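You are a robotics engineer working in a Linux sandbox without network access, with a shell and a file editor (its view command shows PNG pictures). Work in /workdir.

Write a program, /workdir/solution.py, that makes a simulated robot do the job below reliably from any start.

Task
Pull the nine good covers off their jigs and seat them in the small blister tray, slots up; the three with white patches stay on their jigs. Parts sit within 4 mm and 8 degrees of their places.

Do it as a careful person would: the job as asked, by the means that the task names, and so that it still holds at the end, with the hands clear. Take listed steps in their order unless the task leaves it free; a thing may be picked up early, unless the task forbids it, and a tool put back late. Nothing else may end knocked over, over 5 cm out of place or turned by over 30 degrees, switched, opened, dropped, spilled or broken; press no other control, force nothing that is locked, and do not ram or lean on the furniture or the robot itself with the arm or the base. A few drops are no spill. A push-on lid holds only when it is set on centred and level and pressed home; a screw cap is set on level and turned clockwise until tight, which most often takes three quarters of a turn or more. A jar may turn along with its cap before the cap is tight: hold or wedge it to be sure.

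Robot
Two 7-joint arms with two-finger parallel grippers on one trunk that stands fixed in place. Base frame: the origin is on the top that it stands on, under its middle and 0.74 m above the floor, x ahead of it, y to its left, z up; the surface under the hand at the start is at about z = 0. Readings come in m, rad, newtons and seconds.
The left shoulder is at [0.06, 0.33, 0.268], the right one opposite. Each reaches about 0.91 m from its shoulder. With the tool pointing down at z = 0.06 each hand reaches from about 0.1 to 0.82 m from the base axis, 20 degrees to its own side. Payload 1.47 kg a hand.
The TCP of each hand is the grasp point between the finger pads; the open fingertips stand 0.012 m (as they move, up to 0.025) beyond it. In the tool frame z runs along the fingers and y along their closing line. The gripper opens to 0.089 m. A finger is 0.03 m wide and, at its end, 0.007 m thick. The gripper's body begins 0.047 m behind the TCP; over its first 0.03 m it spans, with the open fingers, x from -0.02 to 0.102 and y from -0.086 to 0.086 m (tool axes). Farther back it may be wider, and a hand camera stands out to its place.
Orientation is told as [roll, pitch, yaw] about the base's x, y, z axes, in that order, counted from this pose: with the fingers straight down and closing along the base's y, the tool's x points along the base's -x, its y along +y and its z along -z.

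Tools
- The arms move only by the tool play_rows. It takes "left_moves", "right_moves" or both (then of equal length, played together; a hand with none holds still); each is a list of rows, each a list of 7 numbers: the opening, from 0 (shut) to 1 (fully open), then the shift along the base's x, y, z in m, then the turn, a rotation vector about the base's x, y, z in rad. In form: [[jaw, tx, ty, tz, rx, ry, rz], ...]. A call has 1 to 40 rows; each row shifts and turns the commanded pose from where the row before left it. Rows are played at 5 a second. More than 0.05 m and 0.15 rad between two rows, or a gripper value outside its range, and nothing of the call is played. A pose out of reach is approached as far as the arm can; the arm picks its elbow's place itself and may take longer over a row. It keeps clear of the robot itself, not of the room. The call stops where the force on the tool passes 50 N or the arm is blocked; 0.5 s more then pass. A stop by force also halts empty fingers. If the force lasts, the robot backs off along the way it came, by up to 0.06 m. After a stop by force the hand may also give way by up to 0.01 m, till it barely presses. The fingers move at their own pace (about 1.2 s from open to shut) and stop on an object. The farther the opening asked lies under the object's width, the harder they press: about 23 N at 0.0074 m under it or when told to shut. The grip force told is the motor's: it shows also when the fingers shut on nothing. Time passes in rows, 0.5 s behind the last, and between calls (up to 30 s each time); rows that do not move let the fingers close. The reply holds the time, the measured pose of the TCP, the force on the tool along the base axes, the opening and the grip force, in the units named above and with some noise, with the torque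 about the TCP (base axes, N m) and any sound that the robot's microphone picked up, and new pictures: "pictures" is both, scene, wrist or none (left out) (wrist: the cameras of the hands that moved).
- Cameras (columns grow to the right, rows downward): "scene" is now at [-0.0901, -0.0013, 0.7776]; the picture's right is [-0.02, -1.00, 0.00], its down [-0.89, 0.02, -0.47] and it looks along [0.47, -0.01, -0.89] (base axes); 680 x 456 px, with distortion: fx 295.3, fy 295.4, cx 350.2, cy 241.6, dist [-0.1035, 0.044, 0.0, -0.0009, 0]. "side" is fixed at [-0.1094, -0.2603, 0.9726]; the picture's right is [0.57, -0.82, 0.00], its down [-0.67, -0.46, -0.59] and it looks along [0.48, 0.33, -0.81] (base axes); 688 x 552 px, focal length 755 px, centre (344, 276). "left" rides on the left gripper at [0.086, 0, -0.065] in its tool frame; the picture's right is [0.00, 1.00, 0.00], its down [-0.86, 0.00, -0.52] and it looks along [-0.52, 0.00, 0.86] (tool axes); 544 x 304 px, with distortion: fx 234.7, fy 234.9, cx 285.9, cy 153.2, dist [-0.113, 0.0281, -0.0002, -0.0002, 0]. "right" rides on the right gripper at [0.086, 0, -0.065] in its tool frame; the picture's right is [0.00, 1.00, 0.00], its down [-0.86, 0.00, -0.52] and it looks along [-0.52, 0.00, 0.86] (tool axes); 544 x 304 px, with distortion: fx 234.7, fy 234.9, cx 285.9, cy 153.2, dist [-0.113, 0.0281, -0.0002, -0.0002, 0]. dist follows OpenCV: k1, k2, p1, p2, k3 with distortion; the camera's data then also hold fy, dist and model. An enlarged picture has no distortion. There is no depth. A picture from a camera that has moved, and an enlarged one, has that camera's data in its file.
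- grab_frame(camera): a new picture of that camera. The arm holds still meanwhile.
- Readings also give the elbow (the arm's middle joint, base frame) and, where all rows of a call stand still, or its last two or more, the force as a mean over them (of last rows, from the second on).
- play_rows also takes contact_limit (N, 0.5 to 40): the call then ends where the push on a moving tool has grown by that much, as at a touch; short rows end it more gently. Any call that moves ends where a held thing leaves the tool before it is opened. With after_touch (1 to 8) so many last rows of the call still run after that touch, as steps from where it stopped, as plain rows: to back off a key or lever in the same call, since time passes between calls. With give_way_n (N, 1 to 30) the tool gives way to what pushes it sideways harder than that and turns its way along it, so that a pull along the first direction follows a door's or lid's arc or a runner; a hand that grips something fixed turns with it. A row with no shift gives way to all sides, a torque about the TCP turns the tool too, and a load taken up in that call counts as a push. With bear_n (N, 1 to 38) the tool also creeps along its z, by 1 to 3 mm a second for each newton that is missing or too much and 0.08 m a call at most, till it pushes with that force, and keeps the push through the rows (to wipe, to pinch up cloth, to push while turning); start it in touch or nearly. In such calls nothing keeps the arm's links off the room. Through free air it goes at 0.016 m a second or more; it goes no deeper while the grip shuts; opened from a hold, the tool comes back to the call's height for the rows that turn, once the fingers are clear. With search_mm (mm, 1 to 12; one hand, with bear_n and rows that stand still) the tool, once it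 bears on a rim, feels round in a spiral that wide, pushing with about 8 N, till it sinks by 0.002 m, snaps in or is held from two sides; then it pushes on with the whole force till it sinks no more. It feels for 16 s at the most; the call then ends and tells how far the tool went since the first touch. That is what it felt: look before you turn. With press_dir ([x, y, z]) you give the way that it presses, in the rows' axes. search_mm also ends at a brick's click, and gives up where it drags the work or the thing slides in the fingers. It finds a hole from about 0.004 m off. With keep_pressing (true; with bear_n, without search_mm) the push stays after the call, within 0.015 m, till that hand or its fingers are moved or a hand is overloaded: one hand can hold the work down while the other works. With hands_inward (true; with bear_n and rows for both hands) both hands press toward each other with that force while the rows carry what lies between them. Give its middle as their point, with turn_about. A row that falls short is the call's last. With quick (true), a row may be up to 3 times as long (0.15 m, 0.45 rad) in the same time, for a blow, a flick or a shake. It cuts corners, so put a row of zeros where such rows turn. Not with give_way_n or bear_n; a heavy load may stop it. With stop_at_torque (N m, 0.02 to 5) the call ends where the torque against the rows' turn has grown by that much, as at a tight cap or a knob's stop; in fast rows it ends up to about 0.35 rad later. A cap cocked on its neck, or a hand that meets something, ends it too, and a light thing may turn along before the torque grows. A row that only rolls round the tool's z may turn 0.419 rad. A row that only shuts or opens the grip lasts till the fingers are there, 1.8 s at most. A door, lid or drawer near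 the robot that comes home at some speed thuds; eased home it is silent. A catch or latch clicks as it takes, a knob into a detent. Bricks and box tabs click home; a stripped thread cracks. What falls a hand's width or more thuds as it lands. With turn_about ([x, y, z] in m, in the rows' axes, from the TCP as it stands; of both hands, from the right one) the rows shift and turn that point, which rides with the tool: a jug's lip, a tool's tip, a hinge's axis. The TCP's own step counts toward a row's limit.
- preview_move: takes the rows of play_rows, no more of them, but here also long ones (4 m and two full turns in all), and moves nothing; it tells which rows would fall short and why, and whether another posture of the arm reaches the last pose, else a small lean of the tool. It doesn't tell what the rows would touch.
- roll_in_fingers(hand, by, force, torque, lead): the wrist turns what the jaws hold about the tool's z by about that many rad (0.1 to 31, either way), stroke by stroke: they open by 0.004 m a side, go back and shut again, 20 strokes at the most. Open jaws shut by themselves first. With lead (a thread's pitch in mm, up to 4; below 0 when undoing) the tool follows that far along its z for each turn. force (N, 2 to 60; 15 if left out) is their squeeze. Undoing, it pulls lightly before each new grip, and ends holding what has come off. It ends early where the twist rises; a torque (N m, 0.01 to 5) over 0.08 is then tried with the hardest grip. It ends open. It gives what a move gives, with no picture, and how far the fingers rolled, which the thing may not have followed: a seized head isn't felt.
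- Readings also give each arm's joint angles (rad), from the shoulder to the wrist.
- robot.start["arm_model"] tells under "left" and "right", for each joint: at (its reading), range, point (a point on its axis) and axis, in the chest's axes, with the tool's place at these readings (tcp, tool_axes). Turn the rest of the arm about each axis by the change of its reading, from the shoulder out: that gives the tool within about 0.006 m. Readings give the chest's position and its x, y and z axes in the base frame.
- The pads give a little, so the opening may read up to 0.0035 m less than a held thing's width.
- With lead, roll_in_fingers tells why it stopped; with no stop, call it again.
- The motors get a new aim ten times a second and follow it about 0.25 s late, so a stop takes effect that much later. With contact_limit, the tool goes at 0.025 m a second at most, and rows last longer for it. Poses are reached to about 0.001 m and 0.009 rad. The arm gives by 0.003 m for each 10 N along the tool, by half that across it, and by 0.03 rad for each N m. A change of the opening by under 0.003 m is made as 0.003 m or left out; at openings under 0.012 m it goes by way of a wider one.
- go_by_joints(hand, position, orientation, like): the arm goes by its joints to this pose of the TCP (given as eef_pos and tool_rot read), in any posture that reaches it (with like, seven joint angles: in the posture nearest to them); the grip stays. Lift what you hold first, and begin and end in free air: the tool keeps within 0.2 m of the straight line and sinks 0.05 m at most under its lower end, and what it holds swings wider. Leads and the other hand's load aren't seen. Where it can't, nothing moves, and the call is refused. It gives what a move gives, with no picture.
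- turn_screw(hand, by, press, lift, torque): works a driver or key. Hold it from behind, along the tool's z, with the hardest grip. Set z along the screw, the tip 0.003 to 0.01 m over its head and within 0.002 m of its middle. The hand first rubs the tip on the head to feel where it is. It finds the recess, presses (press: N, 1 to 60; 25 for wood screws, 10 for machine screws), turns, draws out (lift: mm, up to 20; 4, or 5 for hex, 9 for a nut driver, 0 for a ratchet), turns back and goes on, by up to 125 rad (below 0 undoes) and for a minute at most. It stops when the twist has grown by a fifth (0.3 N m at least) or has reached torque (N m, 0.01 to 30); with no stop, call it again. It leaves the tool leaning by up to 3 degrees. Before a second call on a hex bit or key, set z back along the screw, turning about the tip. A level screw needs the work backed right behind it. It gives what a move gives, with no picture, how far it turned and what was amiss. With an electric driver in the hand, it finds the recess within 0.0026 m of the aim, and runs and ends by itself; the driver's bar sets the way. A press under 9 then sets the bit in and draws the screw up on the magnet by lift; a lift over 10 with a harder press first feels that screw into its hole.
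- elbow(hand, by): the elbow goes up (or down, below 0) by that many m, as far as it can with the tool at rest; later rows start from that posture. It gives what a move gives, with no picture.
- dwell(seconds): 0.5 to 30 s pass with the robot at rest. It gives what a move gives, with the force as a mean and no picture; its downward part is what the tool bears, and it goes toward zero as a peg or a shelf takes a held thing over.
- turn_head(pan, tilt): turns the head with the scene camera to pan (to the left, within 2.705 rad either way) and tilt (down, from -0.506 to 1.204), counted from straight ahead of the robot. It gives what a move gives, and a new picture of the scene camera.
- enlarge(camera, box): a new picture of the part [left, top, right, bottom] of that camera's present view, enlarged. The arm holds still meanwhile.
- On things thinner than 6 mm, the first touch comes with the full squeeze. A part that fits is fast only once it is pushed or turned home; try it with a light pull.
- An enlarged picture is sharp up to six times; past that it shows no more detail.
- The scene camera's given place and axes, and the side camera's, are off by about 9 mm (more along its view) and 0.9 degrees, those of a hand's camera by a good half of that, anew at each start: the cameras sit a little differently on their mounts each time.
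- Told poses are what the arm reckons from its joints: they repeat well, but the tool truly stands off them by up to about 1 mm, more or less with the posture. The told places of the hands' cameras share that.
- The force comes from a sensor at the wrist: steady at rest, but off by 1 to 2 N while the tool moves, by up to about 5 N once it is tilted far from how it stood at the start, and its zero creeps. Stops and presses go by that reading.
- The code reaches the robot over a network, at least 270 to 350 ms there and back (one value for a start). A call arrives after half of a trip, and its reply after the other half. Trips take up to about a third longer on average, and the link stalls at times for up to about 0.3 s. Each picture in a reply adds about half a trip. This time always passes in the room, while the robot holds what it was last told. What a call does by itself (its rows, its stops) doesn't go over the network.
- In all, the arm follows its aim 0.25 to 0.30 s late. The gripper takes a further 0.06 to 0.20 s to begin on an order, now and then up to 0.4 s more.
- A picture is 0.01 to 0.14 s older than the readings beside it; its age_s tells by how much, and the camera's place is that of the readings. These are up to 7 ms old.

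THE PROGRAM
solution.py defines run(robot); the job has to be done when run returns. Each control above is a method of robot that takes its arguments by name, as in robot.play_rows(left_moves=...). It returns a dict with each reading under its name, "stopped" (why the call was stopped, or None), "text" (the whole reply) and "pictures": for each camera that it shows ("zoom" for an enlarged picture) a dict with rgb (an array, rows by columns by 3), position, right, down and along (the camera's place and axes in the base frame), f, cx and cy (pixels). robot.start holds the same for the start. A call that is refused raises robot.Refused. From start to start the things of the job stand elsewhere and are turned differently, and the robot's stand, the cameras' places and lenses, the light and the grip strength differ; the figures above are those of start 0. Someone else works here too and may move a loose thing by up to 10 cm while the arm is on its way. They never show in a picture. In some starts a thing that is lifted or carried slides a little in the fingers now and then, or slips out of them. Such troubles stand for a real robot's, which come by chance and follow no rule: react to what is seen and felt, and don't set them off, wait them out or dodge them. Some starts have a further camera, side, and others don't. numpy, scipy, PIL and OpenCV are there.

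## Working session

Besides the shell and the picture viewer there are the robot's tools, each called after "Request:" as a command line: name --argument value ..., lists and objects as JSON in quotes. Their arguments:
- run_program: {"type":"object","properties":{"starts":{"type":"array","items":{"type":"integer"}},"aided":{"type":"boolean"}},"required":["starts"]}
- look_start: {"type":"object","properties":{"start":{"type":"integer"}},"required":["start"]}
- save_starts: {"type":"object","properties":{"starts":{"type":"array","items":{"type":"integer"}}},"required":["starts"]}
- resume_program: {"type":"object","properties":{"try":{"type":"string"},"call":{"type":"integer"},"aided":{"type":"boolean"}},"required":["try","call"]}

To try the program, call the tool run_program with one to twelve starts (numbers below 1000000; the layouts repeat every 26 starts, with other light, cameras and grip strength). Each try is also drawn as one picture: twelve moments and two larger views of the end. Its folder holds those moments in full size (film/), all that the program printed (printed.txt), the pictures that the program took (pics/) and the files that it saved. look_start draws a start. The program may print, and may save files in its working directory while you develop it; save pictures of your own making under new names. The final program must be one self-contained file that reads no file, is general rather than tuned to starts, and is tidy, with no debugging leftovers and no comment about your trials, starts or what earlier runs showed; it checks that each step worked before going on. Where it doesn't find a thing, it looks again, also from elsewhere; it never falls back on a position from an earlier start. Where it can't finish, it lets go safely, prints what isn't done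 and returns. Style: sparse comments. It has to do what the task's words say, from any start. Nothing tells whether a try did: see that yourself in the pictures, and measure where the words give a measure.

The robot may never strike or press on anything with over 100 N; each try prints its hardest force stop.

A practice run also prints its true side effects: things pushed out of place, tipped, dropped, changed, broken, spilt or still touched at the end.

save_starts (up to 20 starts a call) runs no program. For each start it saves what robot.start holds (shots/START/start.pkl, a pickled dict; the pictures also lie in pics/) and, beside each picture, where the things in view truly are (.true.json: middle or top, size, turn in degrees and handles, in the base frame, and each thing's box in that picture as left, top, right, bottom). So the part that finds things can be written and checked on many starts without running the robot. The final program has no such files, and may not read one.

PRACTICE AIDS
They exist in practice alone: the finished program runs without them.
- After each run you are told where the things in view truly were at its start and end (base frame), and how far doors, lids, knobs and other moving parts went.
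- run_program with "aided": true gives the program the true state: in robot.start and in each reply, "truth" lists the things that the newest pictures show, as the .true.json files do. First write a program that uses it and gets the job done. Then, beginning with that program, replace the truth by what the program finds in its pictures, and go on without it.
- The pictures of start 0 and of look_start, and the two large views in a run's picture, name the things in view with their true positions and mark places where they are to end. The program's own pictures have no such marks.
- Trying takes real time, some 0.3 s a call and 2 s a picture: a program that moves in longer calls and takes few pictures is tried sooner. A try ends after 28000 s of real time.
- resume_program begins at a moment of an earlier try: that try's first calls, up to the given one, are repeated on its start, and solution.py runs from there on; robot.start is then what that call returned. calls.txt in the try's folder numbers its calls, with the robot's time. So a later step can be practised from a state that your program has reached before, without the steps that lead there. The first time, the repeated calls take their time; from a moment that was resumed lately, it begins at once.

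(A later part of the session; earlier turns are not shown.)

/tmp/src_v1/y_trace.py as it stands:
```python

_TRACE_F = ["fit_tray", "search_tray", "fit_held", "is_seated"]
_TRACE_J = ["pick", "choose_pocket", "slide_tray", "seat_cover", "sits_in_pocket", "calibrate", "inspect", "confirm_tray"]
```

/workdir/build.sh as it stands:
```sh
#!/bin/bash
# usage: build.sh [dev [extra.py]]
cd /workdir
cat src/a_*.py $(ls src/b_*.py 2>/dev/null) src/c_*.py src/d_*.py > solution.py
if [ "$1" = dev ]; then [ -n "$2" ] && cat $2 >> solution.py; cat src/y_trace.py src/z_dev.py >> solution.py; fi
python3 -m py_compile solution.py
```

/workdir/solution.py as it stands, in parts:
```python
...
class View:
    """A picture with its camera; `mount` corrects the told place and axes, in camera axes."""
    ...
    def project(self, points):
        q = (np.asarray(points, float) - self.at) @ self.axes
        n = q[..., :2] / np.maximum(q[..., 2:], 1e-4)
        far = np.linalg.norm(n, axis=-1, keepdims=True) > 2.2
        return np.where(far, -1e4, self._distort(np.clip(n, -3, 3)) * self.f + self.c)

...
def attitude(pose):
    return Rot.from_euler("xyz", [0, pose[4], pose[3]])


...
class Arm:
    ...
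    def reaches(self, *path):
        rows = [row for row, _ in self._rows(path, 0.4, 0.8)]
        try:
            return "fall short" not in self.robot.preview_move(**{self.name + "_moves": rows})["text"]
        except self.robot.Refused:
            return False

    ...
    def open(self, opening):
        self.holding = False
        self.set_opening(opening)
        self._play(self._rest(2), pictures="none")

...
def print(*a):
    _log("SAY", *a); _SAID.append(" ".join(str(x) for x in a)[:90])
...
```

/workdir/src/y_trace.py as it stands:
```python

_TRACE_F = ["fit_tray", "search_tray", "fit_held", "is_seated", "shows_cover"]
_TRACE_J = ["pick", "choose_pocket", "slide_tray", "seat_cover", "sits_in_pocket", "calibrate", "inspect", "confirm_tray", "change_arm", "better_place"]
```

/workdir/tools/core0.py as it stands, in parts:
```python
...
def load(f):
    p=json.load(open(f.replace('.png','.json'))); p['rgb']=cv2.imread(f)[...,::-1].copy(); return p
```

Request:
run_program --starts '[0]' --aided true

```text
start 0: the program ran to its end; ended at 69 s after 105 calls; force stops 0; side effects: none; picture: runs/014_start0/film.png
truly, at the start (base frame, m): small blister tray middle [0.187, 0.054, 0.008], turned -80.0 degrees; good cover middle [0.38, 0.27, 0.124], turned -76.0 degrees; good cover middle [0.38, 0.094, 0.124], turned -85.0 degrees; good cover middle [0.38, 0.006, 0.124], turned -59.0 degrees; good cover middle [0.38, -0.17, 0.124], turned -117.0 degrees; good cover middle [0.46, 0.27, 0.124], turned -108.0 degrees; good cover middle [0.46, 0.182, 0.124], turned -82.0 degrees; good cover middle [0.46, 0.094, 0.124], turned -64.0 degrees; good cover middle [0.46, -0.082, 0.124], turned -120.0 degrees; good cover middle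 [0.46, -0.17, 0.124], turned -73.0 degrees; patchy cover middle [0.38, 0.182, 0.124], turned -112.0 degrees; patchy cover middle [0.38, -0.082, 0.124], turned -99.0 degrees; trial jig middle [0.46, 0.182, 0.086], turned -82.0 degrees; trial jig middle [0.38, 0.182, 0.086], turned -112.0 degrees; trial jig middle [0.38, -0.082, 0.086], turned -99.0 degrees; trial jig middle [0.46, 0.27, 0.086], turned -108.0 degrees
truly, at the end (base frame, m): small blister tray middle [0.187, 0.054, 0.008], turned -80.0 degrees; good cover middle [0.38, 0.27, 0.124], turned -76.0 degrees; good cover middle [0.38, 0.094, 0.124], turned -85.0 degrees; good cover middle [0.38, 0.006, 0.124], turned -59.0 degrees; good cover middle [0.38, -0.17, 0.124], turned -117.0 degrees; good cover middle [0.46, 0.27, 0.124], turned -108.0 degrees; good cover middle [0.46, 0.182, 0.124], turned -82.0 degrees; good cover middle [0.46, 0.094, 0.124], turned -64.0 degrees; good cover middle [0.46, -0.082, 0.124], turned -120.0 degrees; good cover middle [0.46, -0.17, 0.124], turned -73.0 degrees; patchy cover middle [0.46, 0.006, 0.124], turned -96.0 degrees; trial jig middle [0.38, 0.006, 0.086], turned -59.0 degrees; patchy cover middle [0.38, -0.082, 0.124], turned -99.0 degrees; trial jig middle [0.46, 0.006, 0.086], turned -96.0 degrees; trial jig middle [0.38, -0.082, 0.086], turned -99.0 degrees; trial jig middle [0.38, 0.094, 0.086], turned -85.0 degrees
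```

```bash
cd /workdir && ./build.sh && python3 - <<'E'
exec(open('solution.py').read())
import pickle,re
shots,out=pickle.load(open('runs/014_start0/hand.pkl','rb'))
ims=[]
for n,(pose,op,pic) in enumerate(shots):
    v=View(pic); res=0.0005
    U,Z=np.meshgrid(np.arange(-0.15,0.15,res),np.arange(0.30,-0.05,-res))
    P=np.stack([U,0*U,Z],-1) if n==0 else np.stack([0*U,U,Z],-1)
    W=attitude(pose).apply(P.reshape(-1,3))+pose[:3]
    px=v.project(W).reshape(*U.shape,2).astype(np.float32)
    im=cv2.remap(pic['rgb'][...,::-1].copy(),px[...,0],px[...,1],cv2.INTER_LINEAR)
    for u in np.arange(-0.14,0.15,0.02):
        x=int((u+0.15)/res); cv2.line(im,(x,0),(x,699),(0,200,255) if abs(u)<1e-6 else (200,200,0),1); cv2.putText(im,'%d'%round(u*1000),(x+1,10),0,0.35,(0,0,255),1)
    for z in np.arange(-0.04,0.3,0.02):
        y=int((0.3-z)/res); cv2.line(im,(0,y),(599,y),(0,200,255) if abs(z)<1e-6 else (200,200,0),1); cv2.putText(im,'%d'%round(z*1000),(1,y-1),0,0.35,(0,0,255),1)
    ims.append(im); print(pose.round(3),op,v.at.round(3))
cv2.imwrite('/tmp/m.png',np.vstack([np.hstack(ims[:2]),np.hstack(ims[2:])]))
for xy in sorted({k[0] for k in out}):
    print(xy)
    for p in (-0.45,0.75,0.95):
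        print('  ',p,' '.join('%d:%s'%(k[1],'ok' if 'fall short' not in t else 'body' if 'body' in t else ('J'+re.search(r'joint ([\d, ]+) at',t).group(1)) if 'joint' in t else t[36:70]) for k,t in sorted(out.items()) if k[0]==xy and k[2]==p))
E
```

```text
[ 0.33  -0.05   0.45  -1.567  0.003] 0.089 [-0.057  0.     0.835]
[ 0.33  -0.05   0.45  -3.147  0.   ] 0.089 [-0.057  0.     0.835]
[ 0.331 -0.05   0.45  -3.138  0.   ] 0.072 [-0.057  0.     0.835]
[ 3.300e-01 -4.900e-02  4.500e-01 -3.147e+00 -2.000e-03] 0.033 [-0.057  0.     0.835]
(0.17, 0.0)
   -0.45 -225:ok -180:ok -135:ok -90:ok -45:ok 0:body 45:ok
   0.75 -225:ok -180:body -135:ok -90:ok -45:ok 0:ok 45:ok
   0.95 -225:ok -180:body -135:ok -90:ok -45:ok 0:ok 45:ok
(0.24, 0.17)
   -0.45 -270:ok -225:ok -180:ok -135:ok -90:ok -45:ok 0:ok 45:ok
   0.75 -270:ok -225:row 5: the arm would meet the othe -180:ok -135:ok -90:ok -45:ok 0:ok 45:ok
   0.95 -270:7 (row 6: the arm is stretched; sh -225:row 6: the arm would meet the othe -180:row 5: the arm would meet the othe -135:ok -90:ok -45:ok 0:ok 45:6 (row 5: the arm is stretched; sh
(0.25, -0.17)
   -0.45 -270:ok -225:ok -180:ok -135:ok -90:ok -45:ok 0:ok
   0.75 -270:ok -225:ok -180:J4 -135:J2, 4 -90:ok -45:ok 0:ok
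   0.95 -270:ok -225:ok -180:J4 -135:body -90:ok -45:ok 0:ok
(0.25, 0.0)
   -0.45 -270:ok -225:ok -180:ok -135:ok -90:ok -45:ok 0:ok
   0.75 -270:ok -225:ok -180:ok -135:ok -90:ok -45:ok 0:ok
   0.95 -270:ok -225:ok -180:ok -135:ok -90:ok -45:ok 0:ok
```

View /tmp/m.png

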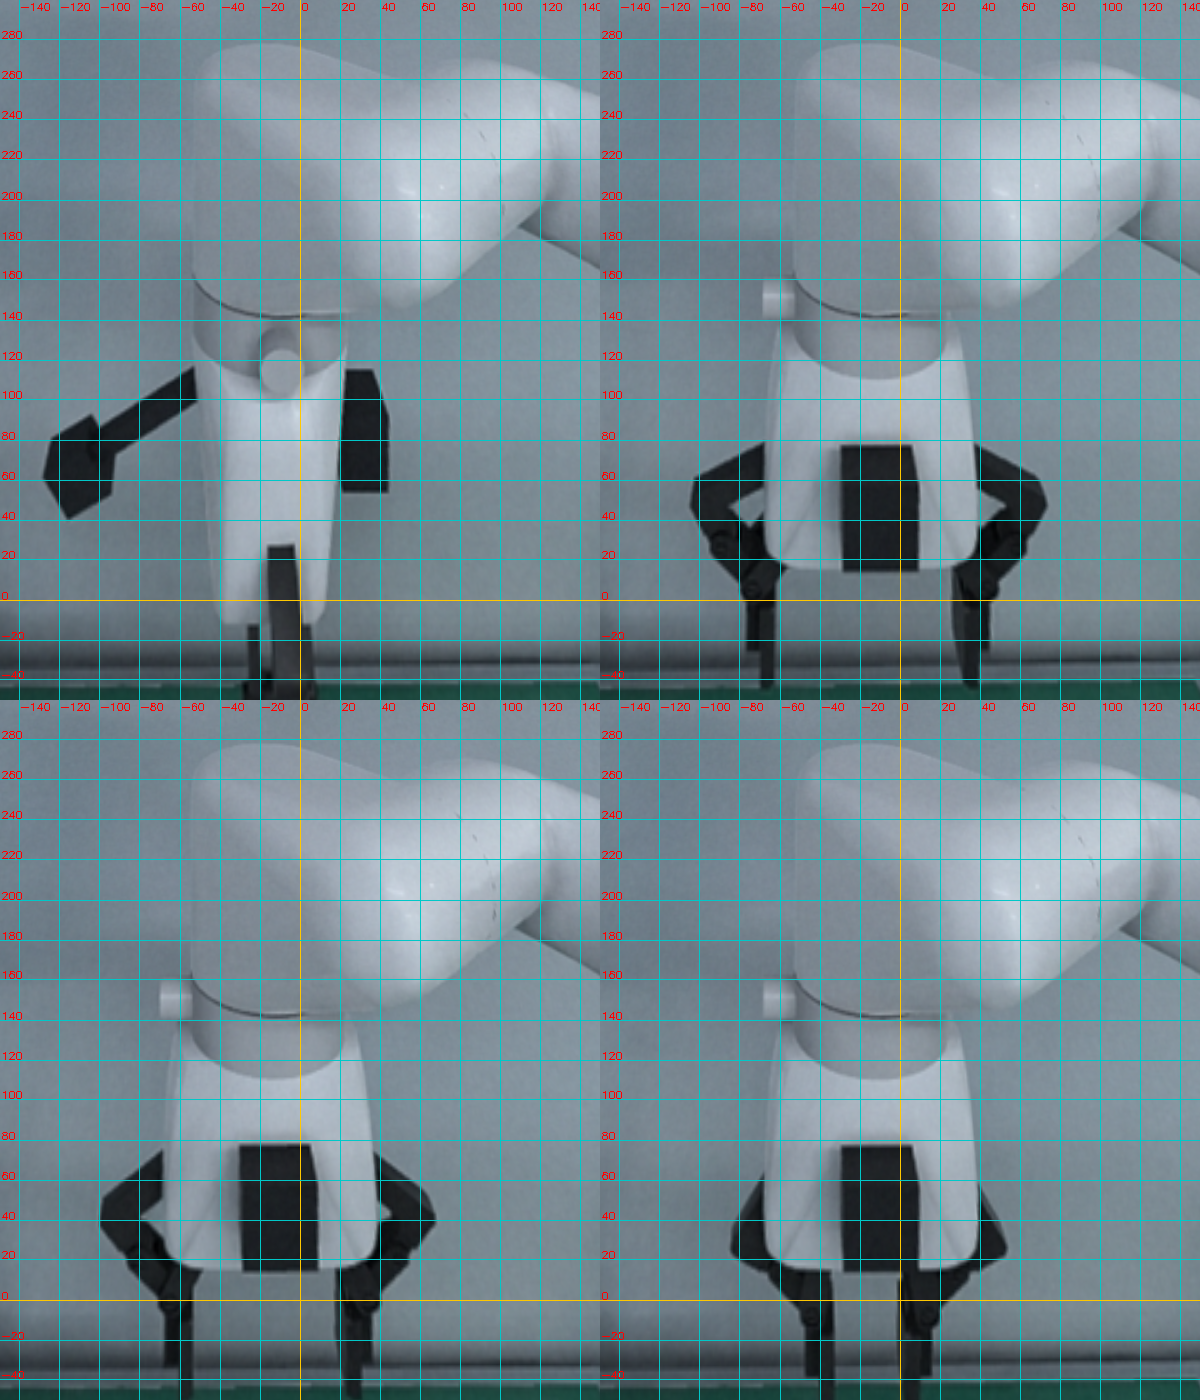

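```bash
cd /workdir && python3 - <<'E'
import re,glob,numpy as np
for d in ['runs/009_start21','runs/010_start64','runs/012_start49','runs/012_start37']:
    L=open(d+'/log.txt').read().split('\n')
    for i,l in enumerate(L):
        m=re.search(r'#\d+ [lr] \d+ \[([^\]]*)\] \[([^\]]*)\].*op 0\.02[345].*PIC',l)
        if m and 'TRUE good' in L[i+1]:
            p=np.array(m.group(1).split(','),float)
            c=np.array(re.search(r'cover \[([^\]]*)\]',L[i+1]).group(1).split(','),float)
            if c[2]>0.05 and c[2]-p[2]>-0.018 and abs(float(m.group(2).split(',')[1]))<0.1:
                print(d); print('\n'.join(x[:175] for x in L[i-4:i+5])); break
E
```

```text
runs/009_start21
  110.8   #60 l 5 [0.38, 0.2717, 0.1436] [-0.002, 0.0, 1.824] F [0.1, 0.0, 0.0] op 0.0448  
  112.6   #61 l 2 [0.3801, 0.2716, 0.1438] [-0.002, 0.0, 1.822] F [0.4, 0.2, 0.3] op 0.025  
  112.6 pick([ 0.3795  0.2711 -1.3288], 0.1385) -> True
  114.7   #62 l 6 [0.3797, 0.2716, 0.1783] [-0.004, 0.002, 1.824] F [0.0, 0.0, -0.5] op 0.025   heard: pop
  119.9   #64 l 20 [0.2075, 0.091, 0.089] [0.005, 0.0, 0.206] F [-0.3, -0.1, -0.3] op 0.0243 PIC 
  119.9       TRUE good cover [0.206, 0.091, 0.072] -168.0 tilt 1 [0.056, 0.088]
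  119.9 choose_pocket() -> (1, [ 0.2069  0.0916  0.0403  0.2087 -0.    ])
  119.9 fit_held(View, [ 0.      0.     -0.0053  0.      0.      0.    ]) -> [-0.0011  0.0007 -0.0009  0.0045 -0.0053  0.001 ]
  119.9 fit_tray(View, [0.1983 0.1324 0.2087], 0.0040) -> ([0.1975 0.1316 0.2008], [0.016 0.267])
runs/010_start64
  300.2   #158 l 5 [0.4591, -0.1682, 0.143] [0.007, -0.002, 1.869] F [0.3, 0.0, -0.1] op 0.0447  
  302.1   #159 l 2 [0.4596, -0.168, 0.143] [0.005, 0.0, 1.869] F [2.4, 0.7, 0.1] op 0.0244  
  302.1 pick([ 0.4599 -0.1695 -1.2751], 0.1391) -> True
  304.2   #160 l 6 [0.4589, -0.1692, 0.1776] [-0.003, 0.0, 1.869] F [0.0, 0.2, -0.4] op 0.0244   heard: pop
  309.0   #162 l 18 [0.1926, 0.1552, 0.0873] [0.002, -0.002, 1.515] F [0.1, 0.3, -0.1] op 0.0244 PIC 
  309.0       TRUE good cover [0.192, 0.154, 0.071] -93.0 tilt 2 [0.054, 0.088]
  309.0 choose_pocket() -> (8, [ 0.192   0.1544  0.0389  1.5154 -0.    ])
  309.0 fit_held(View, [[290.0112 202.0338] [290.3576 245.1136]], [ 0.      0.     -0.0039  0.      0.      0.    ]) -> [-0.0017  0.0007 -0.0002  0.0013 -0.0068  0.0077]
  309.0 fit_tray(View, [0.2291 0.0712 1.5154], 0.0040) -> ([0.2294 0.072  1.5154], [0.019 0.094])
runs/012_start49
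  136.3   #78 r 5 [0.3309, 0.1709, 0.1429] [-0.005, 0.003, -1.335] F [-0.1, 0.6, -0.2] op 0.0447 J [1.23, 0.42, -0.18, 1.74, 0.1, 0.99, -0.8]  
  138.2   #79 r 2 [0.3305, 0.1708, 0.1428] [-0.007, 0.003, -1.333] F [-1.6, 0.0, 0.4] op 0.0248 J [1.23, 0.42, -0.18, 1.74, 0.1, 0.99, -0.8]  
  138.2 pick([ 0.3305  0.1702 -1.3275], 0.1390) -> True
  140.2   #80 r 6 [0.331, 0.1705, 0.1775] [0.002, 0.0, -1.334] F [-0.1, 0.8, -0.7] op 0.0248 J [1.23, 0.38, -0.18, 1.7, 0.08, 1.07, -0.78]   heard: pop
  143.5   #82 r 11 [0.2223, 0.0517, 0.0872] [-0.002, 0.004, -1.581] F [-0.5, 0.6, -0.4] op 0.0244 J [1.28, 0.05, -0.11, 2.43, 0.01, 0.65, -0.4] PIC 
  143.5       TRUE good cover [0.222, 0.051, 0.07] -91.0 tilt 1 [0.054, 0.086]
  143.5 choose_pocket() -> (2, [ 0.2223  0.0522  0.0388 -1.5818 -0.    ])
  143.5 fit_held(View, [[295.5184 233.5791] [295.1581 270.1912]], [ 0.      0.     -0.0038  0.      0.      0.    ]) -> None
  143.5 fit_tray(View, [ 0.1797 -0.0283  1.5598], 0.0040) -> ([ 0.1799 -0.028   1.5598], [0.119 0.162])
runs/012_start37
   43.5   #26 r 5 [0.3299, -0.0566, 0.1442] [0.0, 0.0, -1.485] F [0.1, 0.2, 0.0] op 0.0452 J [0.75, -0.16, 0.04, 2.48, 0.01, 0.83, -0.87]  
   45.4   #27 r 2 [0.3301, -0.0566, 0.1445] [0.0, 0.0, -1.485] F [0.5, 0.1, 0.2] op 0.0244 J [0.75, -0.17, 0.04, 2.48, 0.01, 0.83, -0.87]  
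   45.4 pick([ 0.33   -0.0557 -1.4807], 0.1387) -> True
   47.5   #28 r 6 [0.3302, -0.0556, 0.1788] [0.002, 0.0, -1.484] F [0.0, 0.3, -0.1] op 0.0244 J [0.75, -0.22, 0.04, 2.43, 0.01, 0.94, -0.87]   heard: pop
   50.7   #30 r 10 [0.1956, -0.0724, 0.0887] [-0.003, -0.002, -1.419] F [0.0, 0.1, -0.1] op 0.0244 J [0.9, -0.36, 0.2, 2.85, 0.12, 0.66, -0.72] PIC 
   50.7       TRUE good cover [0.195, -0.072, 0.072] -81.0 tilt 1 [0.056, 0.088]
   50.7 choose_pocket() -> (4, [ 0.1962 -0.072   0.0408 -1.4154 -0.    ])
   50.7 fit_tray(View, [ 0.1962 -0.072   1.7262], 0.0040) -> ([ 0.1962 -0.0725  1.7262], [0.    0.249])
   50.7 confirm_tray() -> True
```

```bash
cd /workdir && ls && wc -l src/* && cat build.sh && cat src/a_vision.py
```

```text
__pycache__
build.sh
pics
runs
shots
solution.py
src
start0
tools
  313 src/a_vision.py
   97 src/b_cover.py
  161 src/c_arm.py
  555 src/d_job.py
    3 src/y_trace.py
   65 src/z_dev.py
 1194 total
#!/bin/bash
# usage: build.sh [dev [extra.py]]
cd /workdir
cat src/a_*.py $(ls src/b_*.py 2>/dev/null) src/c_*.py src/d_*.py > solution.py
if [ "$1" = dev ]; then [ -n "$2" ] && cat $2 >> solution.py; cat src/y_trace.py src/z_dev.py >> solution.py; fi
python3 -m py_compile solution.py
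"""Moves the nine good covers from their jigs into the pockets of the blister tray.

Poses on the table are (x, y, yaw); poses of a hand are (x, y, z, yaw, pitch). A hand's own
frame has z up, y along the closing line, and its camera at -x looking toward +x.
"""
import contextlib
import itertools

import cv2
import numpy as np
from scipy.ndimage import map_coordinates, uniform_filter1d
from scipy.optimize import least_squares, linear_sum_assignment
from scipy.spatial import cKDTree
from scipy.spatial.transform import Rotation as Rot

LENGTH, WIDTH, HEIGHT = 0.072, 0.0245, 0.031
SLOT_GAP = 0.0284
JIG_TOP = 0.139
COVERS, GOOD = 12, 9

TRAY_HALF = np.array([0.127, 0.065])
TRAY_RIM, TRAY_FLOOR, TRAY_DRAFT = 0.015, 0.004, 0.002
SEAT_TOP = TRAY_FLOOR + HEIGHT
POCKETS = np.array([(0.081 * i, 0.0417 * j) for j in (-1, 0, 1) for i in (-1, 0, 1)])

CAMERA_AT = np.array([-0.086, 0.0, 0.065])
CAMERA_TILT = np.arctan2(0.52, 0.86)
SIDE = {"left": 1, "right": -1}


def heading(yaw):
    return np.array([np.cos(yaw), np.sin(yaw)])


def turned(points, yaw):
    c, s = np.cos(yaw), np.sin(yaw)
    return np.asarray(points, float) @ np.array([[c, s], [-s, c]])


def placed(points, pose):
    return turned(points, pose[2]) + pose[:2]


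def half_turn(angle):
    """The angle modulo 180 degrees, nearest to zero."""
    return (angle + np.pi / 2) % np.pi - np.pi / 2


def at_height(points, z):
    points = np.asarray(points, float)
    return np.concatenate([points, np.full(points.shape[:-1] + (1,), z)], -1)


def outline(low, high, step=0.008):
    corners = np.array([low, (high[0], low[1]), high, (low[0], high[1])], float)
    return np.concatenate([np.linspace(a, b, int(np.linalg.norm(b - a) / step) + 1, endpoint=False)
                           for a, b in zip(corners, np.roll(corners, -1, 0))])


def apart(a, b):
    return float(np.hypot(a[0] - b[0], a[1] - b[1]))


# ---------------------------------------------------------------- pictures

class View:
    """A picture with its camera; `mount` corrects the told place and axes, in camera axes."""

    def __init__(self, picture, mount=np.zeros(6)):
        self.rgb = np.asarray(picture["rgb"], np.float32)
        self.told_at = np.array(picture["position"], float)
        axes = np.array([picture["right"], picture["down"], picture["along"]], float).T
        self.told_axes = Rot.from_matrix(axes).as_matrix()
        self.f = np.array([picture["f"], picture.get("fy", picture["f"])], float)
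        self.c = np.array([picture["cx"], picture["cy"]], float)
        self.dist = np.array(picture.get("dist", np.zeros(5)), float)
        self.mount(mount)

    def mount(self, mount):
        self.at = self.told_at + self.told_axes @ mount[:3]
        self.axes = self.told_axes @ Rot.from_rotvec(mount[3:]).as_matrix()

    def _distort(self, n):
        k1, k2, p1, p2, k3 = self.dist
        x, y = n[..., 0], n[..., 1]
        r = x * x + y * y
        g = 1 + r * (k1 + r * (k2 + r * k3))
        return np.stack([x * g + 2 * p1 * x * y + p2 * (r + 2 * x * x),
                         y * g + p1 * (r + 2 * y * y) + 2 * p2 * x * y], -1)

    def project(self, points):
        q = (np.asarray(points, float) - self.at) @ self.axes
        n = q[..., :2] / np.maximum(q[..., 2:], 1e-4)
        far = np.linalg.norm(n, axis=-1, keepdims=True) > 2.2
        return np.where(far, -1e4, self._distort(np.clip(n, -3, 3)) * self.f + self.c)

    def rays(self, pixels):
        seen = (np.asarray(pixels, float) - self.c) / self.f
        n = seen.copy()
        for _ in range(12 if self.dist.any() else 0):
            n += seen - self._distort(n)
        return at_height(n, 1.0) @ self.axes.T

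    def on_plane(self, pixels, z):
        rays = self.rays(pixels)
        return self.at[:2] + rays[..., :2] * (z - self.at[2]) / np.minimum(rays[..., 2:], -1e-3)

    def sample(self, image, points, outside=np.nan):
        pixels = self.project(points)
        return map_coordinates(image, [pixels[..., 1], pixels[..., 0]], order=1, cval=outside)

    def smooth(self, sigma):
        return cv2.GaussianBlur(self.rgb, (0, 0), sigma) + 1


def is_orange(rgb):
    return (rgb[..., 0] > 1.3 * rgb[..., 1]) & (rgb[..., 0] > 1.35 * rgb[..., 2]) & (rgb[..., 0] > 60)


def is_white(rgb):
    return (rgb.min(-1) > 105) & (rgb.min(-1) > 0.78 * rgb.max(-1))


def mat_colour(rgb):
    green = (rgb[..., 1] > 1.55 * rgb[..., 0]) & (rgb[..., 1] > 1.03 * rgb[..., 2]) & (rgb[..., 1] > 35)
    return np.median(rgb[green], 0) if green.sum() > 200 else np.array([42.0, 95.0, 81.0])


def mat_and_tray(view):
    """Masks of the bare green mat and of the mat as it shows, paler, through the tray."""
    rgb = view.smooth(0.8)
    mat = mat_colour(rgb)
    pale = rgb[..., 0] / rgb[..., 1] * mat[1] / mat[0]
    blue = rgb[..., 2] / rgb[..., 1] * mat[1] / mat[2]
    lit = rgb[..., 1] > 0.45 * mat[1]
    return (lit & (pale < 1.3) & (blue < 1.13),
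            lit & (pale >= 1.36) & (pale < 1.95) & (blue < 1.22) & (rgb[..., 1] < 1.9 * mat[1]))


# ---------------------------------------------------------------- covers, by their slots

def find_slots(view, z):
    """Short dark dashes on a bright ground, measured on the plane at height z."""
    rgb = view.smooth(0.6)
    red = rgb[..., 0]
    size = int(0.004 * view.f[0] / abs(view.at[2] - z)) // 2 * 2 + 5
    ground = cv2.morphologyEx(red, cv2.MORPH_CLOSE, cv2.getStructuringElement(cv2.MORPH_ELLIPSE, (size, size)))
    dark = (1 - red / ground) * (ground > 60)
    count, labels, boxes, _ = cv2.connectedComponentsWithStats((dark > 0.13).astype(np.uint8))
    slots = []
    for i in range(1, count):
        x, y, w, h, area = boxes[i]
        if area < 3 or min(x, y, red.shape[1] - x - w, red.shape[0] - y - h) < 3 or max(w, h) > 6 * size:
            continue
        window = np.s_[y - 3:y + h + 3, x - 3:x + w + 3]
        blob = (labels[window] == i).astype(np.uint8)
        near = cv2.dilate(blob, np.ones((3, 3), np.uint8))
        ring = rgb[window][cv2.dilate(blob, np.ones((5, 5), np.uint8)) > near]
        peak, colour = dark[window][blob > 0].max(), np.median(ring, 0)
        if peak < 0.17 or np.percentile(ring[:, 0], 8) < 0.66 * colour[0]:
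            continue
        if not (is_orange(colour) or is_white(colour)):
            continue
        weight = np.maximum(dark[window] - 0.2 * peak, 0) * near
        rows, cols = np.nonzero(weight)
        pixels = np.stack([cols + x - 3, rows + y - 3], 1)
        spread, axes = np.linalg.eigh(np.cov(view.on_plane(pixels, z).T, aweights=weight[rows, cols], bias=True))
        width, length = np.sqrt(12 * np.maximum(spread, 0))
        if 0.004 < length < 0.008 and width < 0.85 * length:
            pixel = np.average(pixels, 0, weight[rows, cols])
            slots.append(dict(pixel=pixel, at=view.on_plane(pixel, z), across=axes[:, 1]))
    return slots


def back_colours(view, pose, z):
    """The shares of orange and of white where the back of a cover at this pose would show."""
    patch = np.stack(np.meshgrid(np.linspace(-0.027, 0.027, 19), np.linspace(-0.005, 0.005, 5)), -1)
    points = at_height(placed(patch.reshape(-1, 2), pose), z - 0.001)
    rgb = np.stack([view.sample(view.rgb[..., k], points) for k in range(3)], 1)
    seen = max(np.isfinite(rgb[:, 0]).sum(), 1)
    return is_orange(rgb).sum() / seen, is_white(rgb).sum() / seen


def find_backs(view, z, slack=0.004):
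    """Upright covers whose backs lie near height z: pose, slot pixels and share of white."""
    backs = []
    for a, b in itertools.combinations(find_slots(view, z), 2):
        span = b["at"] - a["at"]
        gap = np.linalg.norm(span)
        if abs(gap - SLOT_GAP) > slack or max(abs(span @ a["across"]), abs(span @ b["across"])) > 0.45 * gap:
            continue
        pose = np.r_[(a["at"] + b["at"]) / 2, np.arctan2(span[1], span[0])]
        orange, white = back_colours(view, pose, z)
        if orange + white > 0.75:
            backs.append(dict(pose=pose, pixels=np.array([a["pixel"], b["pixel"]]), gap=gap, white=white))
    return backs


def slot_points(pose, z):
    return at_height(placed([(-SLOT_GAP / 2, 0), (SLOT_GAP / 2, 0)], pose), z)


def group_sightings(views, z, known):
    """Poses of the covers seen in the views (the known ones first) and who saw which."""
    poses, sightings = [np.array(pose) for pose in known], []
    for view in views:
        for back in view.backs:
            pose = np.r_[view.on_plane(back["pixels"], z).mean(0), back["pose"][2]]
            same = [k for k, other in enumerate(poses) if apart(pose, other) < 0.04]
            if not same:
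                poses.append(pose)
            k = min(same, key=lambda k: apart(pose, poses[k])) if same else len(poses) - 1
            flip = np.cos(pose[2] - poses[k][2]) < 0
            sightings.append((view, k, back["pixels"][::-1] if flip else back["pixels"], back["white"]))
    return poses, sightings


def adjust(views, poses, sightings, top=None):
    """Fits the camera's mount to the slots; without `top` also the covers' poses and height."""
    start = np.r_[np.zeros(6), JIG_TOP if top is None else top, np.ravel(poses)]
    free = len(start) if top is None else 6
    leeway = np.r_[[0.02] * 3, [0.04] * 3, 0.03, [0.5, 0.5, 5.0] * len(poses)]

    def misfit(values):
        x = np.r_[values, start[free:]]
        for view in views:
            view.mount(x[:6])
        errors = [view.project(slot_points(x[7 + 3 * k:10 + 3 * k], x[6])) - pixels
                  for view, k, pixels, _ in sightings]
        return np.r_[np.ravel(errors), (x - start) / leeway]

    x = start[:free]
    for scale in (10.0, 0.4):
        x = least_squares(misfit, x, x_scale=0.01, loss="soft_l1", f_scale=scale, max_nfev=60).x
    errors = np.abs(misfit(x)[:4 * len(sightings)]).reshape(-1, 4).max(1)
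    x = np.r_[x, start[free:]]
    return x[:6], x[6], x[7:].reshape(-1, 3), errors


# ---------------------------------------------------------------- the tray, by its outline

def search_tray(view, cell=0.003):
    """Best place for the tray anywhere within reach, with a score of up to one."""
    xs, ys = np.arange(-0.3, 0.75, cell), np.arange(-0.7, 0.7, cell)
    grid = at_height(np.stack(np.meshgrid(xs, ys, indexing="ij"), -1), TRAY_RIM)
    mat, tray = (view.sample(mask.astype(np.float32), grid, 0.0) for mask in mat_and_tray(view))
    steps = np.arange(-56, 57) * cell
    window = np.stack(np.meshgrid(steps, steps, indexing="ij"), -1)
    best = (-1.0, None)
    for yaw in np.radians(np.arange(0, 180, 2.0)):
        beyond = (np.abs(turned(window, -yaw)) - TRAY_HALF).max(-1)
        inner = (beyond < 0) * (1.0 + 2.0 * (beyond > -0.012))
        kernel = inner / inner.sum() - 0.5 * ((beyond > 0) & (beyond < 0.015)) / ((beyond > 0) & (beyond < 0.015)).sum()
        score = cv2.filter2D(tray - mat, -1, kernel.astype(np.float32), borderType=cv2.BORDER_CONSTANT) / 1.5
        i, j = np.unravel_index(score.argmax(), score.shape)
        if score[i, j] > best[0]:
            best = (float(score[i, j]), np.array([xs[i], ys[j], yaw]))
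    return best


def rim_response(view, pose, span, step):
    """For each side of the tray: how much each offset from it looks like the rim's outer edge."""
    rgb = view.smooth(0.5)
    mat_rgb = mat_colour(rgb)
    pale = (rgb[..., 0] - rgb[..., 1] * mat_rgb[0] / mat_rgb[1]) / mat_rgb[1]
    mat = mat_and_tray(view)[0].astype(np.float32)
    clear = ((rgb[..., 1] > 0.6 * mat_rgb[1]) & (rgb[..., 0] < 1.04 * rgb[..., 1])).astype(np.float32)
    offsets = np.arange(-span, span + step / 2, step)
    pixel = abs(view.at[2]) / view.f[0]
    sides = []
    for axis, sign in itertools.product((0, 1), (-1, 1)):
        out, along = np.eye(2)[axis] * sign, np.eye(2)[1 - axis]
        stations = np.arange(0.006 - TRAY_HALF[1 - axis], TRAY_HALF[1 - axis] - 0.005, 0.001)
        edge = stations[:, None, None] * along + (TRAY_HALF[axis] + offsets)[:, None] * out

        def look(image, shift, z=TRAY_RIM):
            return view.sample(image, at_height(placed(edge + shift * out, pose), z))

        def drop(shift, z):
            change = np.nan_to_num(look(pale, shift - 0.8 * pixel, z) - look(pale, shift + 0.8 * pixel, z))
            return np.tanh(np.maximum(uniform_filter1d(change, 5, 0), 0) / 0.3)

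        lean = (turned(view.at[:2] - pose[:2], -pose[2]) @ out - TRAY_HALF[axis]) / view.at[2]
        wall = max(TRAY_DRAFT + lean * TRAY_RIM, 0)
        valid = np.nan_to_num(look(clear, -0.003) * look(mat, wall + 0.002 + 1.5 * pixel))
        response = drop(0, TRAY_RIM) * valid
        if wall > 0.002:
            response += 0.4 * drop(TRAY_DRAFT, 0.0) * valid
        sides.append((axis, sign, stations, offsets, response))
    return sides


def fit_tray(view, pose, span=0.012):
    """Refined pose, and the lengths of rim that were found on its ends and on its long sides."""
    pose = np.array(pose, float)
    for span, step in ((span, 0.0004), (0.002, 0.0001)):
        sides = rim_response(view, pose, 2 * span, step)
        shifts = np.arange(-span, span + step / 2, step)
        best = None
        for turn in shifts[::2] / TRAY_HALF[0]:
            scores, found = np.zeros((2, 2, len(shifts)))
            for axis, sign, stations, offsets, response in sides:
                offset = sign * (shifts + (turn if axis else -turn) * stations[:, None])
                columns = np.clip(np.round((offset - offsets[0]) / step).astype(int), 0, len(offsets) - 1)
                values = np.take_along_axis(response, columns, 1)
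                scores[axis] += values.sum(0)
                found[axis] += 0.001 * (values > 0.3).sum(0)
            picks = (scores - 200 * np.abs(shifts)).argmax(1)
            total = scores[0, picks[0]] + scores[1, picks[1]]
            if best is None or total > best[0]:
                best = (total, shifts[picks], turn, found[(0, 1), picks])
        pose = np.r_[placed(best[1], pose), pose[2] + best[2]]
    return pose, best[3]
```

```bash
cd /workdir && cat src/b_cover.py src/c_arm.py
```

```text
# ---------------------------------------------------------------- covers, by their outline

def cover_shape(arch=0.0138, curl_in=0.0052, curl_along=0.0044, foot=0.0056):
    """Points and normals on the outside of a cover's ends, about the middle of its back."""
    around, curl = np.meshgrid(np.linspace(0, np.pi / 2, 12), np.linspace(0, np.pi / 2, 7))
    x, inset = LENGTH / 2 - curl_along * (1 - np.sin(curl)), curl_in * (1 - np.cos(curl))
    cos, sin = np.abs(np.cos(around)), np.sin(around)
    back = [x, (WIDTH / 2 - inset) * cos ** 0.81, (arch - inset) * sin ** 0.81 - arch,
            np.sin(curl), np.cos(curl) * cos, np.cos(curl) * sin]
    feet = [np.minimum(x, LENGTH / 2 - foot * (1 - sin)), WIDTH / 2 - inset, foot * (1 - cos) - HEIGHT,
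            np.sin(curl), np.cos(curl), 0 * x]
    quarter = np.concatenate([np.stack(part, -1).reshape(-1, 6) for part in (back, feet)])
    whole = np.concatenate([quarter * np.tile((i, j, 1), 2) for i in (-1, 1) for j in (-1, 1)])
    return whole[:, :3], whole[:, 3:]


SHAPE, SHAPE_NORMALS = cover_shape()
SLOTS = slot_points(np.zeros(3), 0.0)
COMPASS = heading(np.radians(np.arange(0, 360, 7.5))).T


def posed(points, pose):
    """Points of a cover at the pose (x, y, z, roll, pitch, yaw)."""
    return Rot.from_euler("xyz", pose[3:]).apply(points) + pose[:3]


def orange_edge(view, window):
    """Edge points, finer than a pixel, of the orange within the window."""
    x, y, w, h = cv2.boundingRect(window.astype(np.uint8))
    if min(w, h) < 4:
        return np.zeros((0, 2))
    rgb = view.smooth(0.5)[y:y + h, x:x + w]
    orange = cv2.resize(rgb[..., 0] - 1.2 * rgb[..., 1], None, fx=4, fy=4, interpolation=cv2.INTER_CUBIC) > 4
    contours = cv2.findContours(orange.astype(np.uint8), cv2.RETR_LIST, cv2.CHAIN_APPROX_NONE)[0]
    points = np.concatenate([np.zeros((0, 1, 2))] + [c for c in contours if len(c) > 60])[:, 0]
    points = (points + 0.5) / 4 - 0.5 + (x, y)
    inner = cv2.erode(window.astype(np.uint8), np.ones((3, 3), np.uint8), borderValue=0)
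    return points[inner[tuple(np.round(points[:, ::-1]).astype(int).T)] > 0]


def match_outline(view, edge, pose, radius):
    """Pairs the cover's outermost point in each direction with the outermost edge point near it."""
    points = posed(SHAPE, pose)
    toward = view.at - points
    facing = np.sum((posed(SHAPE_NORMALS, pose) - pose[:3]) * toward, 1) > -0.15 * np.linalg.norm(toward, axis=1)
    pixels = view.project(points)
    picks = np.where(facing[:, None], pixels @ COMPASS.T, -np.inf).argmax(0)
    if not len(edge):
        return SHAPE[:0], COMPASS[:0], np.zeros(0)
    distance = np.linalg.norm(edge[:, None] - pixels[picks], axis=-1)
    extent = np.where(distance < radius, edge @ COMPASS.T, -np.inf)
    found = distance[extent.argmax(0), np.arange(len(COMPASS))] < 0.9 * radius
    return SHAPE[picks[found]], COMPASS[found], extent.max(0)[found]


def fit_cover(sights, pose, leeway, radii):
    """Fits the pose to (view, edge points, slot pixels) triples; also gives the misfits in pixels."""
    start = np.array(pose, float)
    for radius in radii:
        matches = [match_outline(view, edge, pose, radius) for view, edge, _ in sights]

        def misfit(pose):
            errors = [(pose - start) / leeway * 0.3]
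            for (view, _, slots), (points, directions, extents) in zip(sights, matches):
                pixels = view.project(posed(np.r_[SLOTS, points], pose))
                errors.append(np.sum(pixels[2:] * directions, 1) - extents)
                if slots is not None:
                    errors.append(3 * np.ravel(pixels[:2] - slots))
            return np.concatenate(errors)

        pose = least_squares(misfit, pose, x_scale=leeway, loss="soft_l1", f_scale=min(radius, 20) / 8 + 0.1,
                             max_nfev=20).x
    return pose, misfit(pose)[6:]


def held_slots(view, pose):
    """Pixels of the held cover's two slots, in a view in the hand's frame."""
    slots = [slot for slot in find_slots(view, pose[2]) if abs(slot["at"][1]) < 0.005 and abs(slot["across"][1]) > 0.9]
    pairs = [(a, b) for a, b in itertools.permutations(slots, 2) if 0.016 < b["at"][0] - a["at"][0] < 0.045]
    pair = min(pairs, key=lambda pair: abs(pair[0]["at"][0] + pair[1]["at"][0] - 2 * pose[0]), default=None)
    return pair and np.array([slot["pixel"] for slot in pair])


def fit_held(view, slots, pose):
    """The pose of the cover between the fingers; None if the picture leaves it unclear."""
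    pose = np.r_[view.on_plane(slots, pose[2]).mean(0), pose[2], 0, pose[4], 0]
    window = np.zeros(view.rgb.shape[:2], np.uint8)
    for xs, ys, zs, inside in (((-0.06, 0.06), (-0.02, 0.02), (-0.06, 0.01), 1),
                               ((-0.016, 0.016), (0.0115, 0.04), (-0.025, 0.03), 0),
                               ((-0.016, 0.016), (-0.0115, -0.04), (-0.025, 0.03), 0)):
        corners = view.project(np.array(list(itertools.product(xs, ys, zs))) + (0, pose[1], 0))
        cv2.fillConvexPoly(window, cv2.convexHull(corners.astype(np.int32)), inside)
    leeway = np.array([0.01, 0.003, 0.005, 0.01, 0.1, 0.01])
    pose, errors = fit_cover([(view, orange_edge(view, window), slots)], pose, leeway, (25, 10, 5, 3))
    return pose if np.sum(np.abs(errors) < 0.8) > 18 and np.abs(errors[-4:]).max() < 3.5 else None


# ---------------------------------------------------------------- arms

class Trouble(Exception):
    """A step did not work out."""


class Dropped(Trouble):
    """The held cover has left the fingers."""


class Unfinished(Exception):
    """The job cannot be carried on."""


def attitude(pose):
    return Rot.from_euler("xyz", [0, pose[4], pose[3]])


def hand_pose(xy, z, yaw, pitch=0.0):
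    return np.array([xy[0], xy[1], z, yaw, pitch], float)


def raised(pose, z):
    return hand_pose(pose, z, pose[3], pose[4])


def looking_at(target, yaw, pitch, distance):
    """The hand pose that puts the target in the middle of its camera's picture."""
    along = np.array([np.sin(CAMERA_TILT), 0, -np.cos(CAMERA_TILT)])
    pose = np.r_[target, yaw, pitch]
    pose[:3] -= attitude(pose).apply(CAMERA_AT + distance * along)
    return pose


class Arm:
    FULL_OPENING = 0.089

    def __init__(self, robot, name):
        self.robot, self.name = robot, name
        self.shoulder = np.array(robot.start["arm_model"][name]["point"][0][:2])
        self.side, self.easy_yaw = SIDE[name], SIDE[name] * np.pi / 2
        self.jaw, self.holding, self.mount, self.unreached = 1.0, False, None, []
        self.note(robot.start)
        told = View(robot.start["pictures"][name])
        self.camera = self.rot.inv().apply(np.r_[[told.at - self.pose[:3]], told.axes.T])

    def bearing(self, xy):
        return np.arctan2(xy[1] - self.shoulder[1], xy[0] - self.shoulder[0])

    def twist(self, xy, yaw):
        """The angle that the last joint has with the hand here."""
        return self.side * (yaw - self.bearing(xy)) - np.pi

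    def note(self, reply):
        """Takes over the readings; the yaw counts whole turns of the wrist too."""
        position, (roll, pitch, yaw) = reply[self.name + "_eef_pos"], reply[self.name + "_tool_rot"]
        self.joints, self.opening = reply[self.name + "_joint angles"], reply[self.name + "_opening"]
        self.rot = Rot.from_euler("xyz", [roll, pitch, yaw])
        yaw += self.side * 2 * np.pi * np.round((self.joints[6] - self.twist(position, yaw)) / (2 * np.pi))
        self.pose = np.r_[position, yaw, pitch]
        self.picture = reply.get("pictures", {}).get(self.name)

    def yaws(self, pose, period=np.pi):
        """The yaws in which the hand lines up with this pose on the table, the easiest first."""
        options = pose[2] % period + period * np.arange(-8, 8)
        return sorted(options[np.abs(self.twist(pose, options)) < 2.8], key=lambda yaw: abs(yaw - self.easy_yaw))

    def straighten(self):
        """Brings the elbow back over the line from the shoulder to the hand."""
        like = [-self.side * self.bearing(self.pose), -0.3, 0, 2.1, 0, 1.35, self.twist(self.pose, self.pose[3])]
        with contextlib.suppress(self.robot.Refused):
            self.note(self.robot.go_by_joints(hand=self.name, position=self.pose[:3].tolist(), like=np.array(like).tolist(),
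                                              orientation=self.rot.as_euler("xyz").tolist()))

    def _rows(self, path, step, turn):
        rows, last, rot = [], self.pose, self.rot
        for goal in path:
            count = int(max(np.linalg.norm((goal - last)[:3]) / step, np.linalg.norm((goal - last)[3:]) / turn)) + 1
            for pose in np.linspace(last, goal, count + 1)[1:]:
                row = [self.jaw, *(pose - last)[:3], *(attitude(pose) * rot.inv()).as_rotvec()]
                rows.append(([float(value) for value in row], pose))
                last, rot = pose, attitude(pose)
        return rows

    def reaches(self, *path):
        rows = [row for row, _ in self._rows(path, 0.4, 0.8)]
        try:
            return "fall short" not in self.robot.preview_move(**{self.name + "_moves": rows})["text"]
        except self.robot.Refused:
            return False

    def _play(self, rows, **options):
        reply = self.robot.play_rows(**{self.name + "_moves": rows}, **options)
        self.note(reply)
        return reply

    def _rest(self, count=1):
        return [[self.jaw] + [0.0] * 6] * count

    def move(self, *path, step=0.035, look=False, touch=None):
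        """Follows the path. With `touch` (N) a contact may end it, and then the result is True."""
        rows, options = self._rows(path, step, 0.12), {"contact_limit": touch} if touch else {}
        while rows:
            batch, rows = rows[:38], rows[38:]
            final = look and not rows
            reply = self._play([row for row, _ in batch] + self._rest(int(final)),
                               pictures="wrist" if final else "none", **options)
            if self.holding and (reply["stopped"] or self.opening < 0.018):
                self.check_hold(bool(reply["stopped"]) and not touch)
            if reply["stopped"] and touch:
                return True
            if reply["stopped"]:
                raise Trouble(f"the {self.name} arm was stopped: {reply['stopped']}")
        if np.linalg.norm((self.pose - path[-1])[:3]) > 0.012 or abs(self.pose[3] - path[-1][3]) > 0.1:
            raise Trouble(f"the {self.name} hand fell short of its aim")
        return False

    def touch_down(self, goal, step, force, enough=0.002):
        """Goes gently to the goal, and once more if a touch ends that early; True if it got near enough."""
        for _ in range(2):
            if not self.move(goal, step=step, touch=force) or np.linalg.norm((self.pose - goal)[:3]) < enough:
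                return True
        return False

    def check_hold(self, wait):
        if wait:
            self._play(self._rest(3), pictures="none")
        if self.opening < 0.018:
            self.holding = False
            raise Dropped("a cover slipped from the fingers")

    def settle(self, goal):
        """Takes out what is left of the error after a move."""
        for _ in range(2):
            if apart(self.pose, goal) > 0.001 or abs(self.pose[3] - goal[3]) > 0.015:
                self.move((self.pose + 3 * goal) / 4)

    def set_opening(self, opening):
        self.jaw = float(np.clip(opening / self.FULL_OPENING, 0, 1))

    def open(self, opening):
        self.holding = False
        self.set_opening(opening)
        self._play(self._rest(2), pictures="none")

    def close(self, width):
        """Shuts the fingers; True if they hold something of about that width."""
        self.jaw = 0.0
        self._play(self._rest(2), pictures="none")
        self.holding = abs(self.opening - width) < 0.005
        return self.holding

    def view(self, own=False):
        """What the hand's camera sees now, in the base frame or in the hand's own."""
        if self.picture is None:
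            self.picture = self.robot.grab_frame(camera=self.name)["pictures"][self.name]
        at, right, down, along = self.camera if own else self.rot.apply(self.camera)
        picture = dict(self.picture, position=at if own else at + self.pose[:3], right=right, down=down, along=along)
        return View(picture, np.zeros(6) if self.mount is None else self.mount)
```

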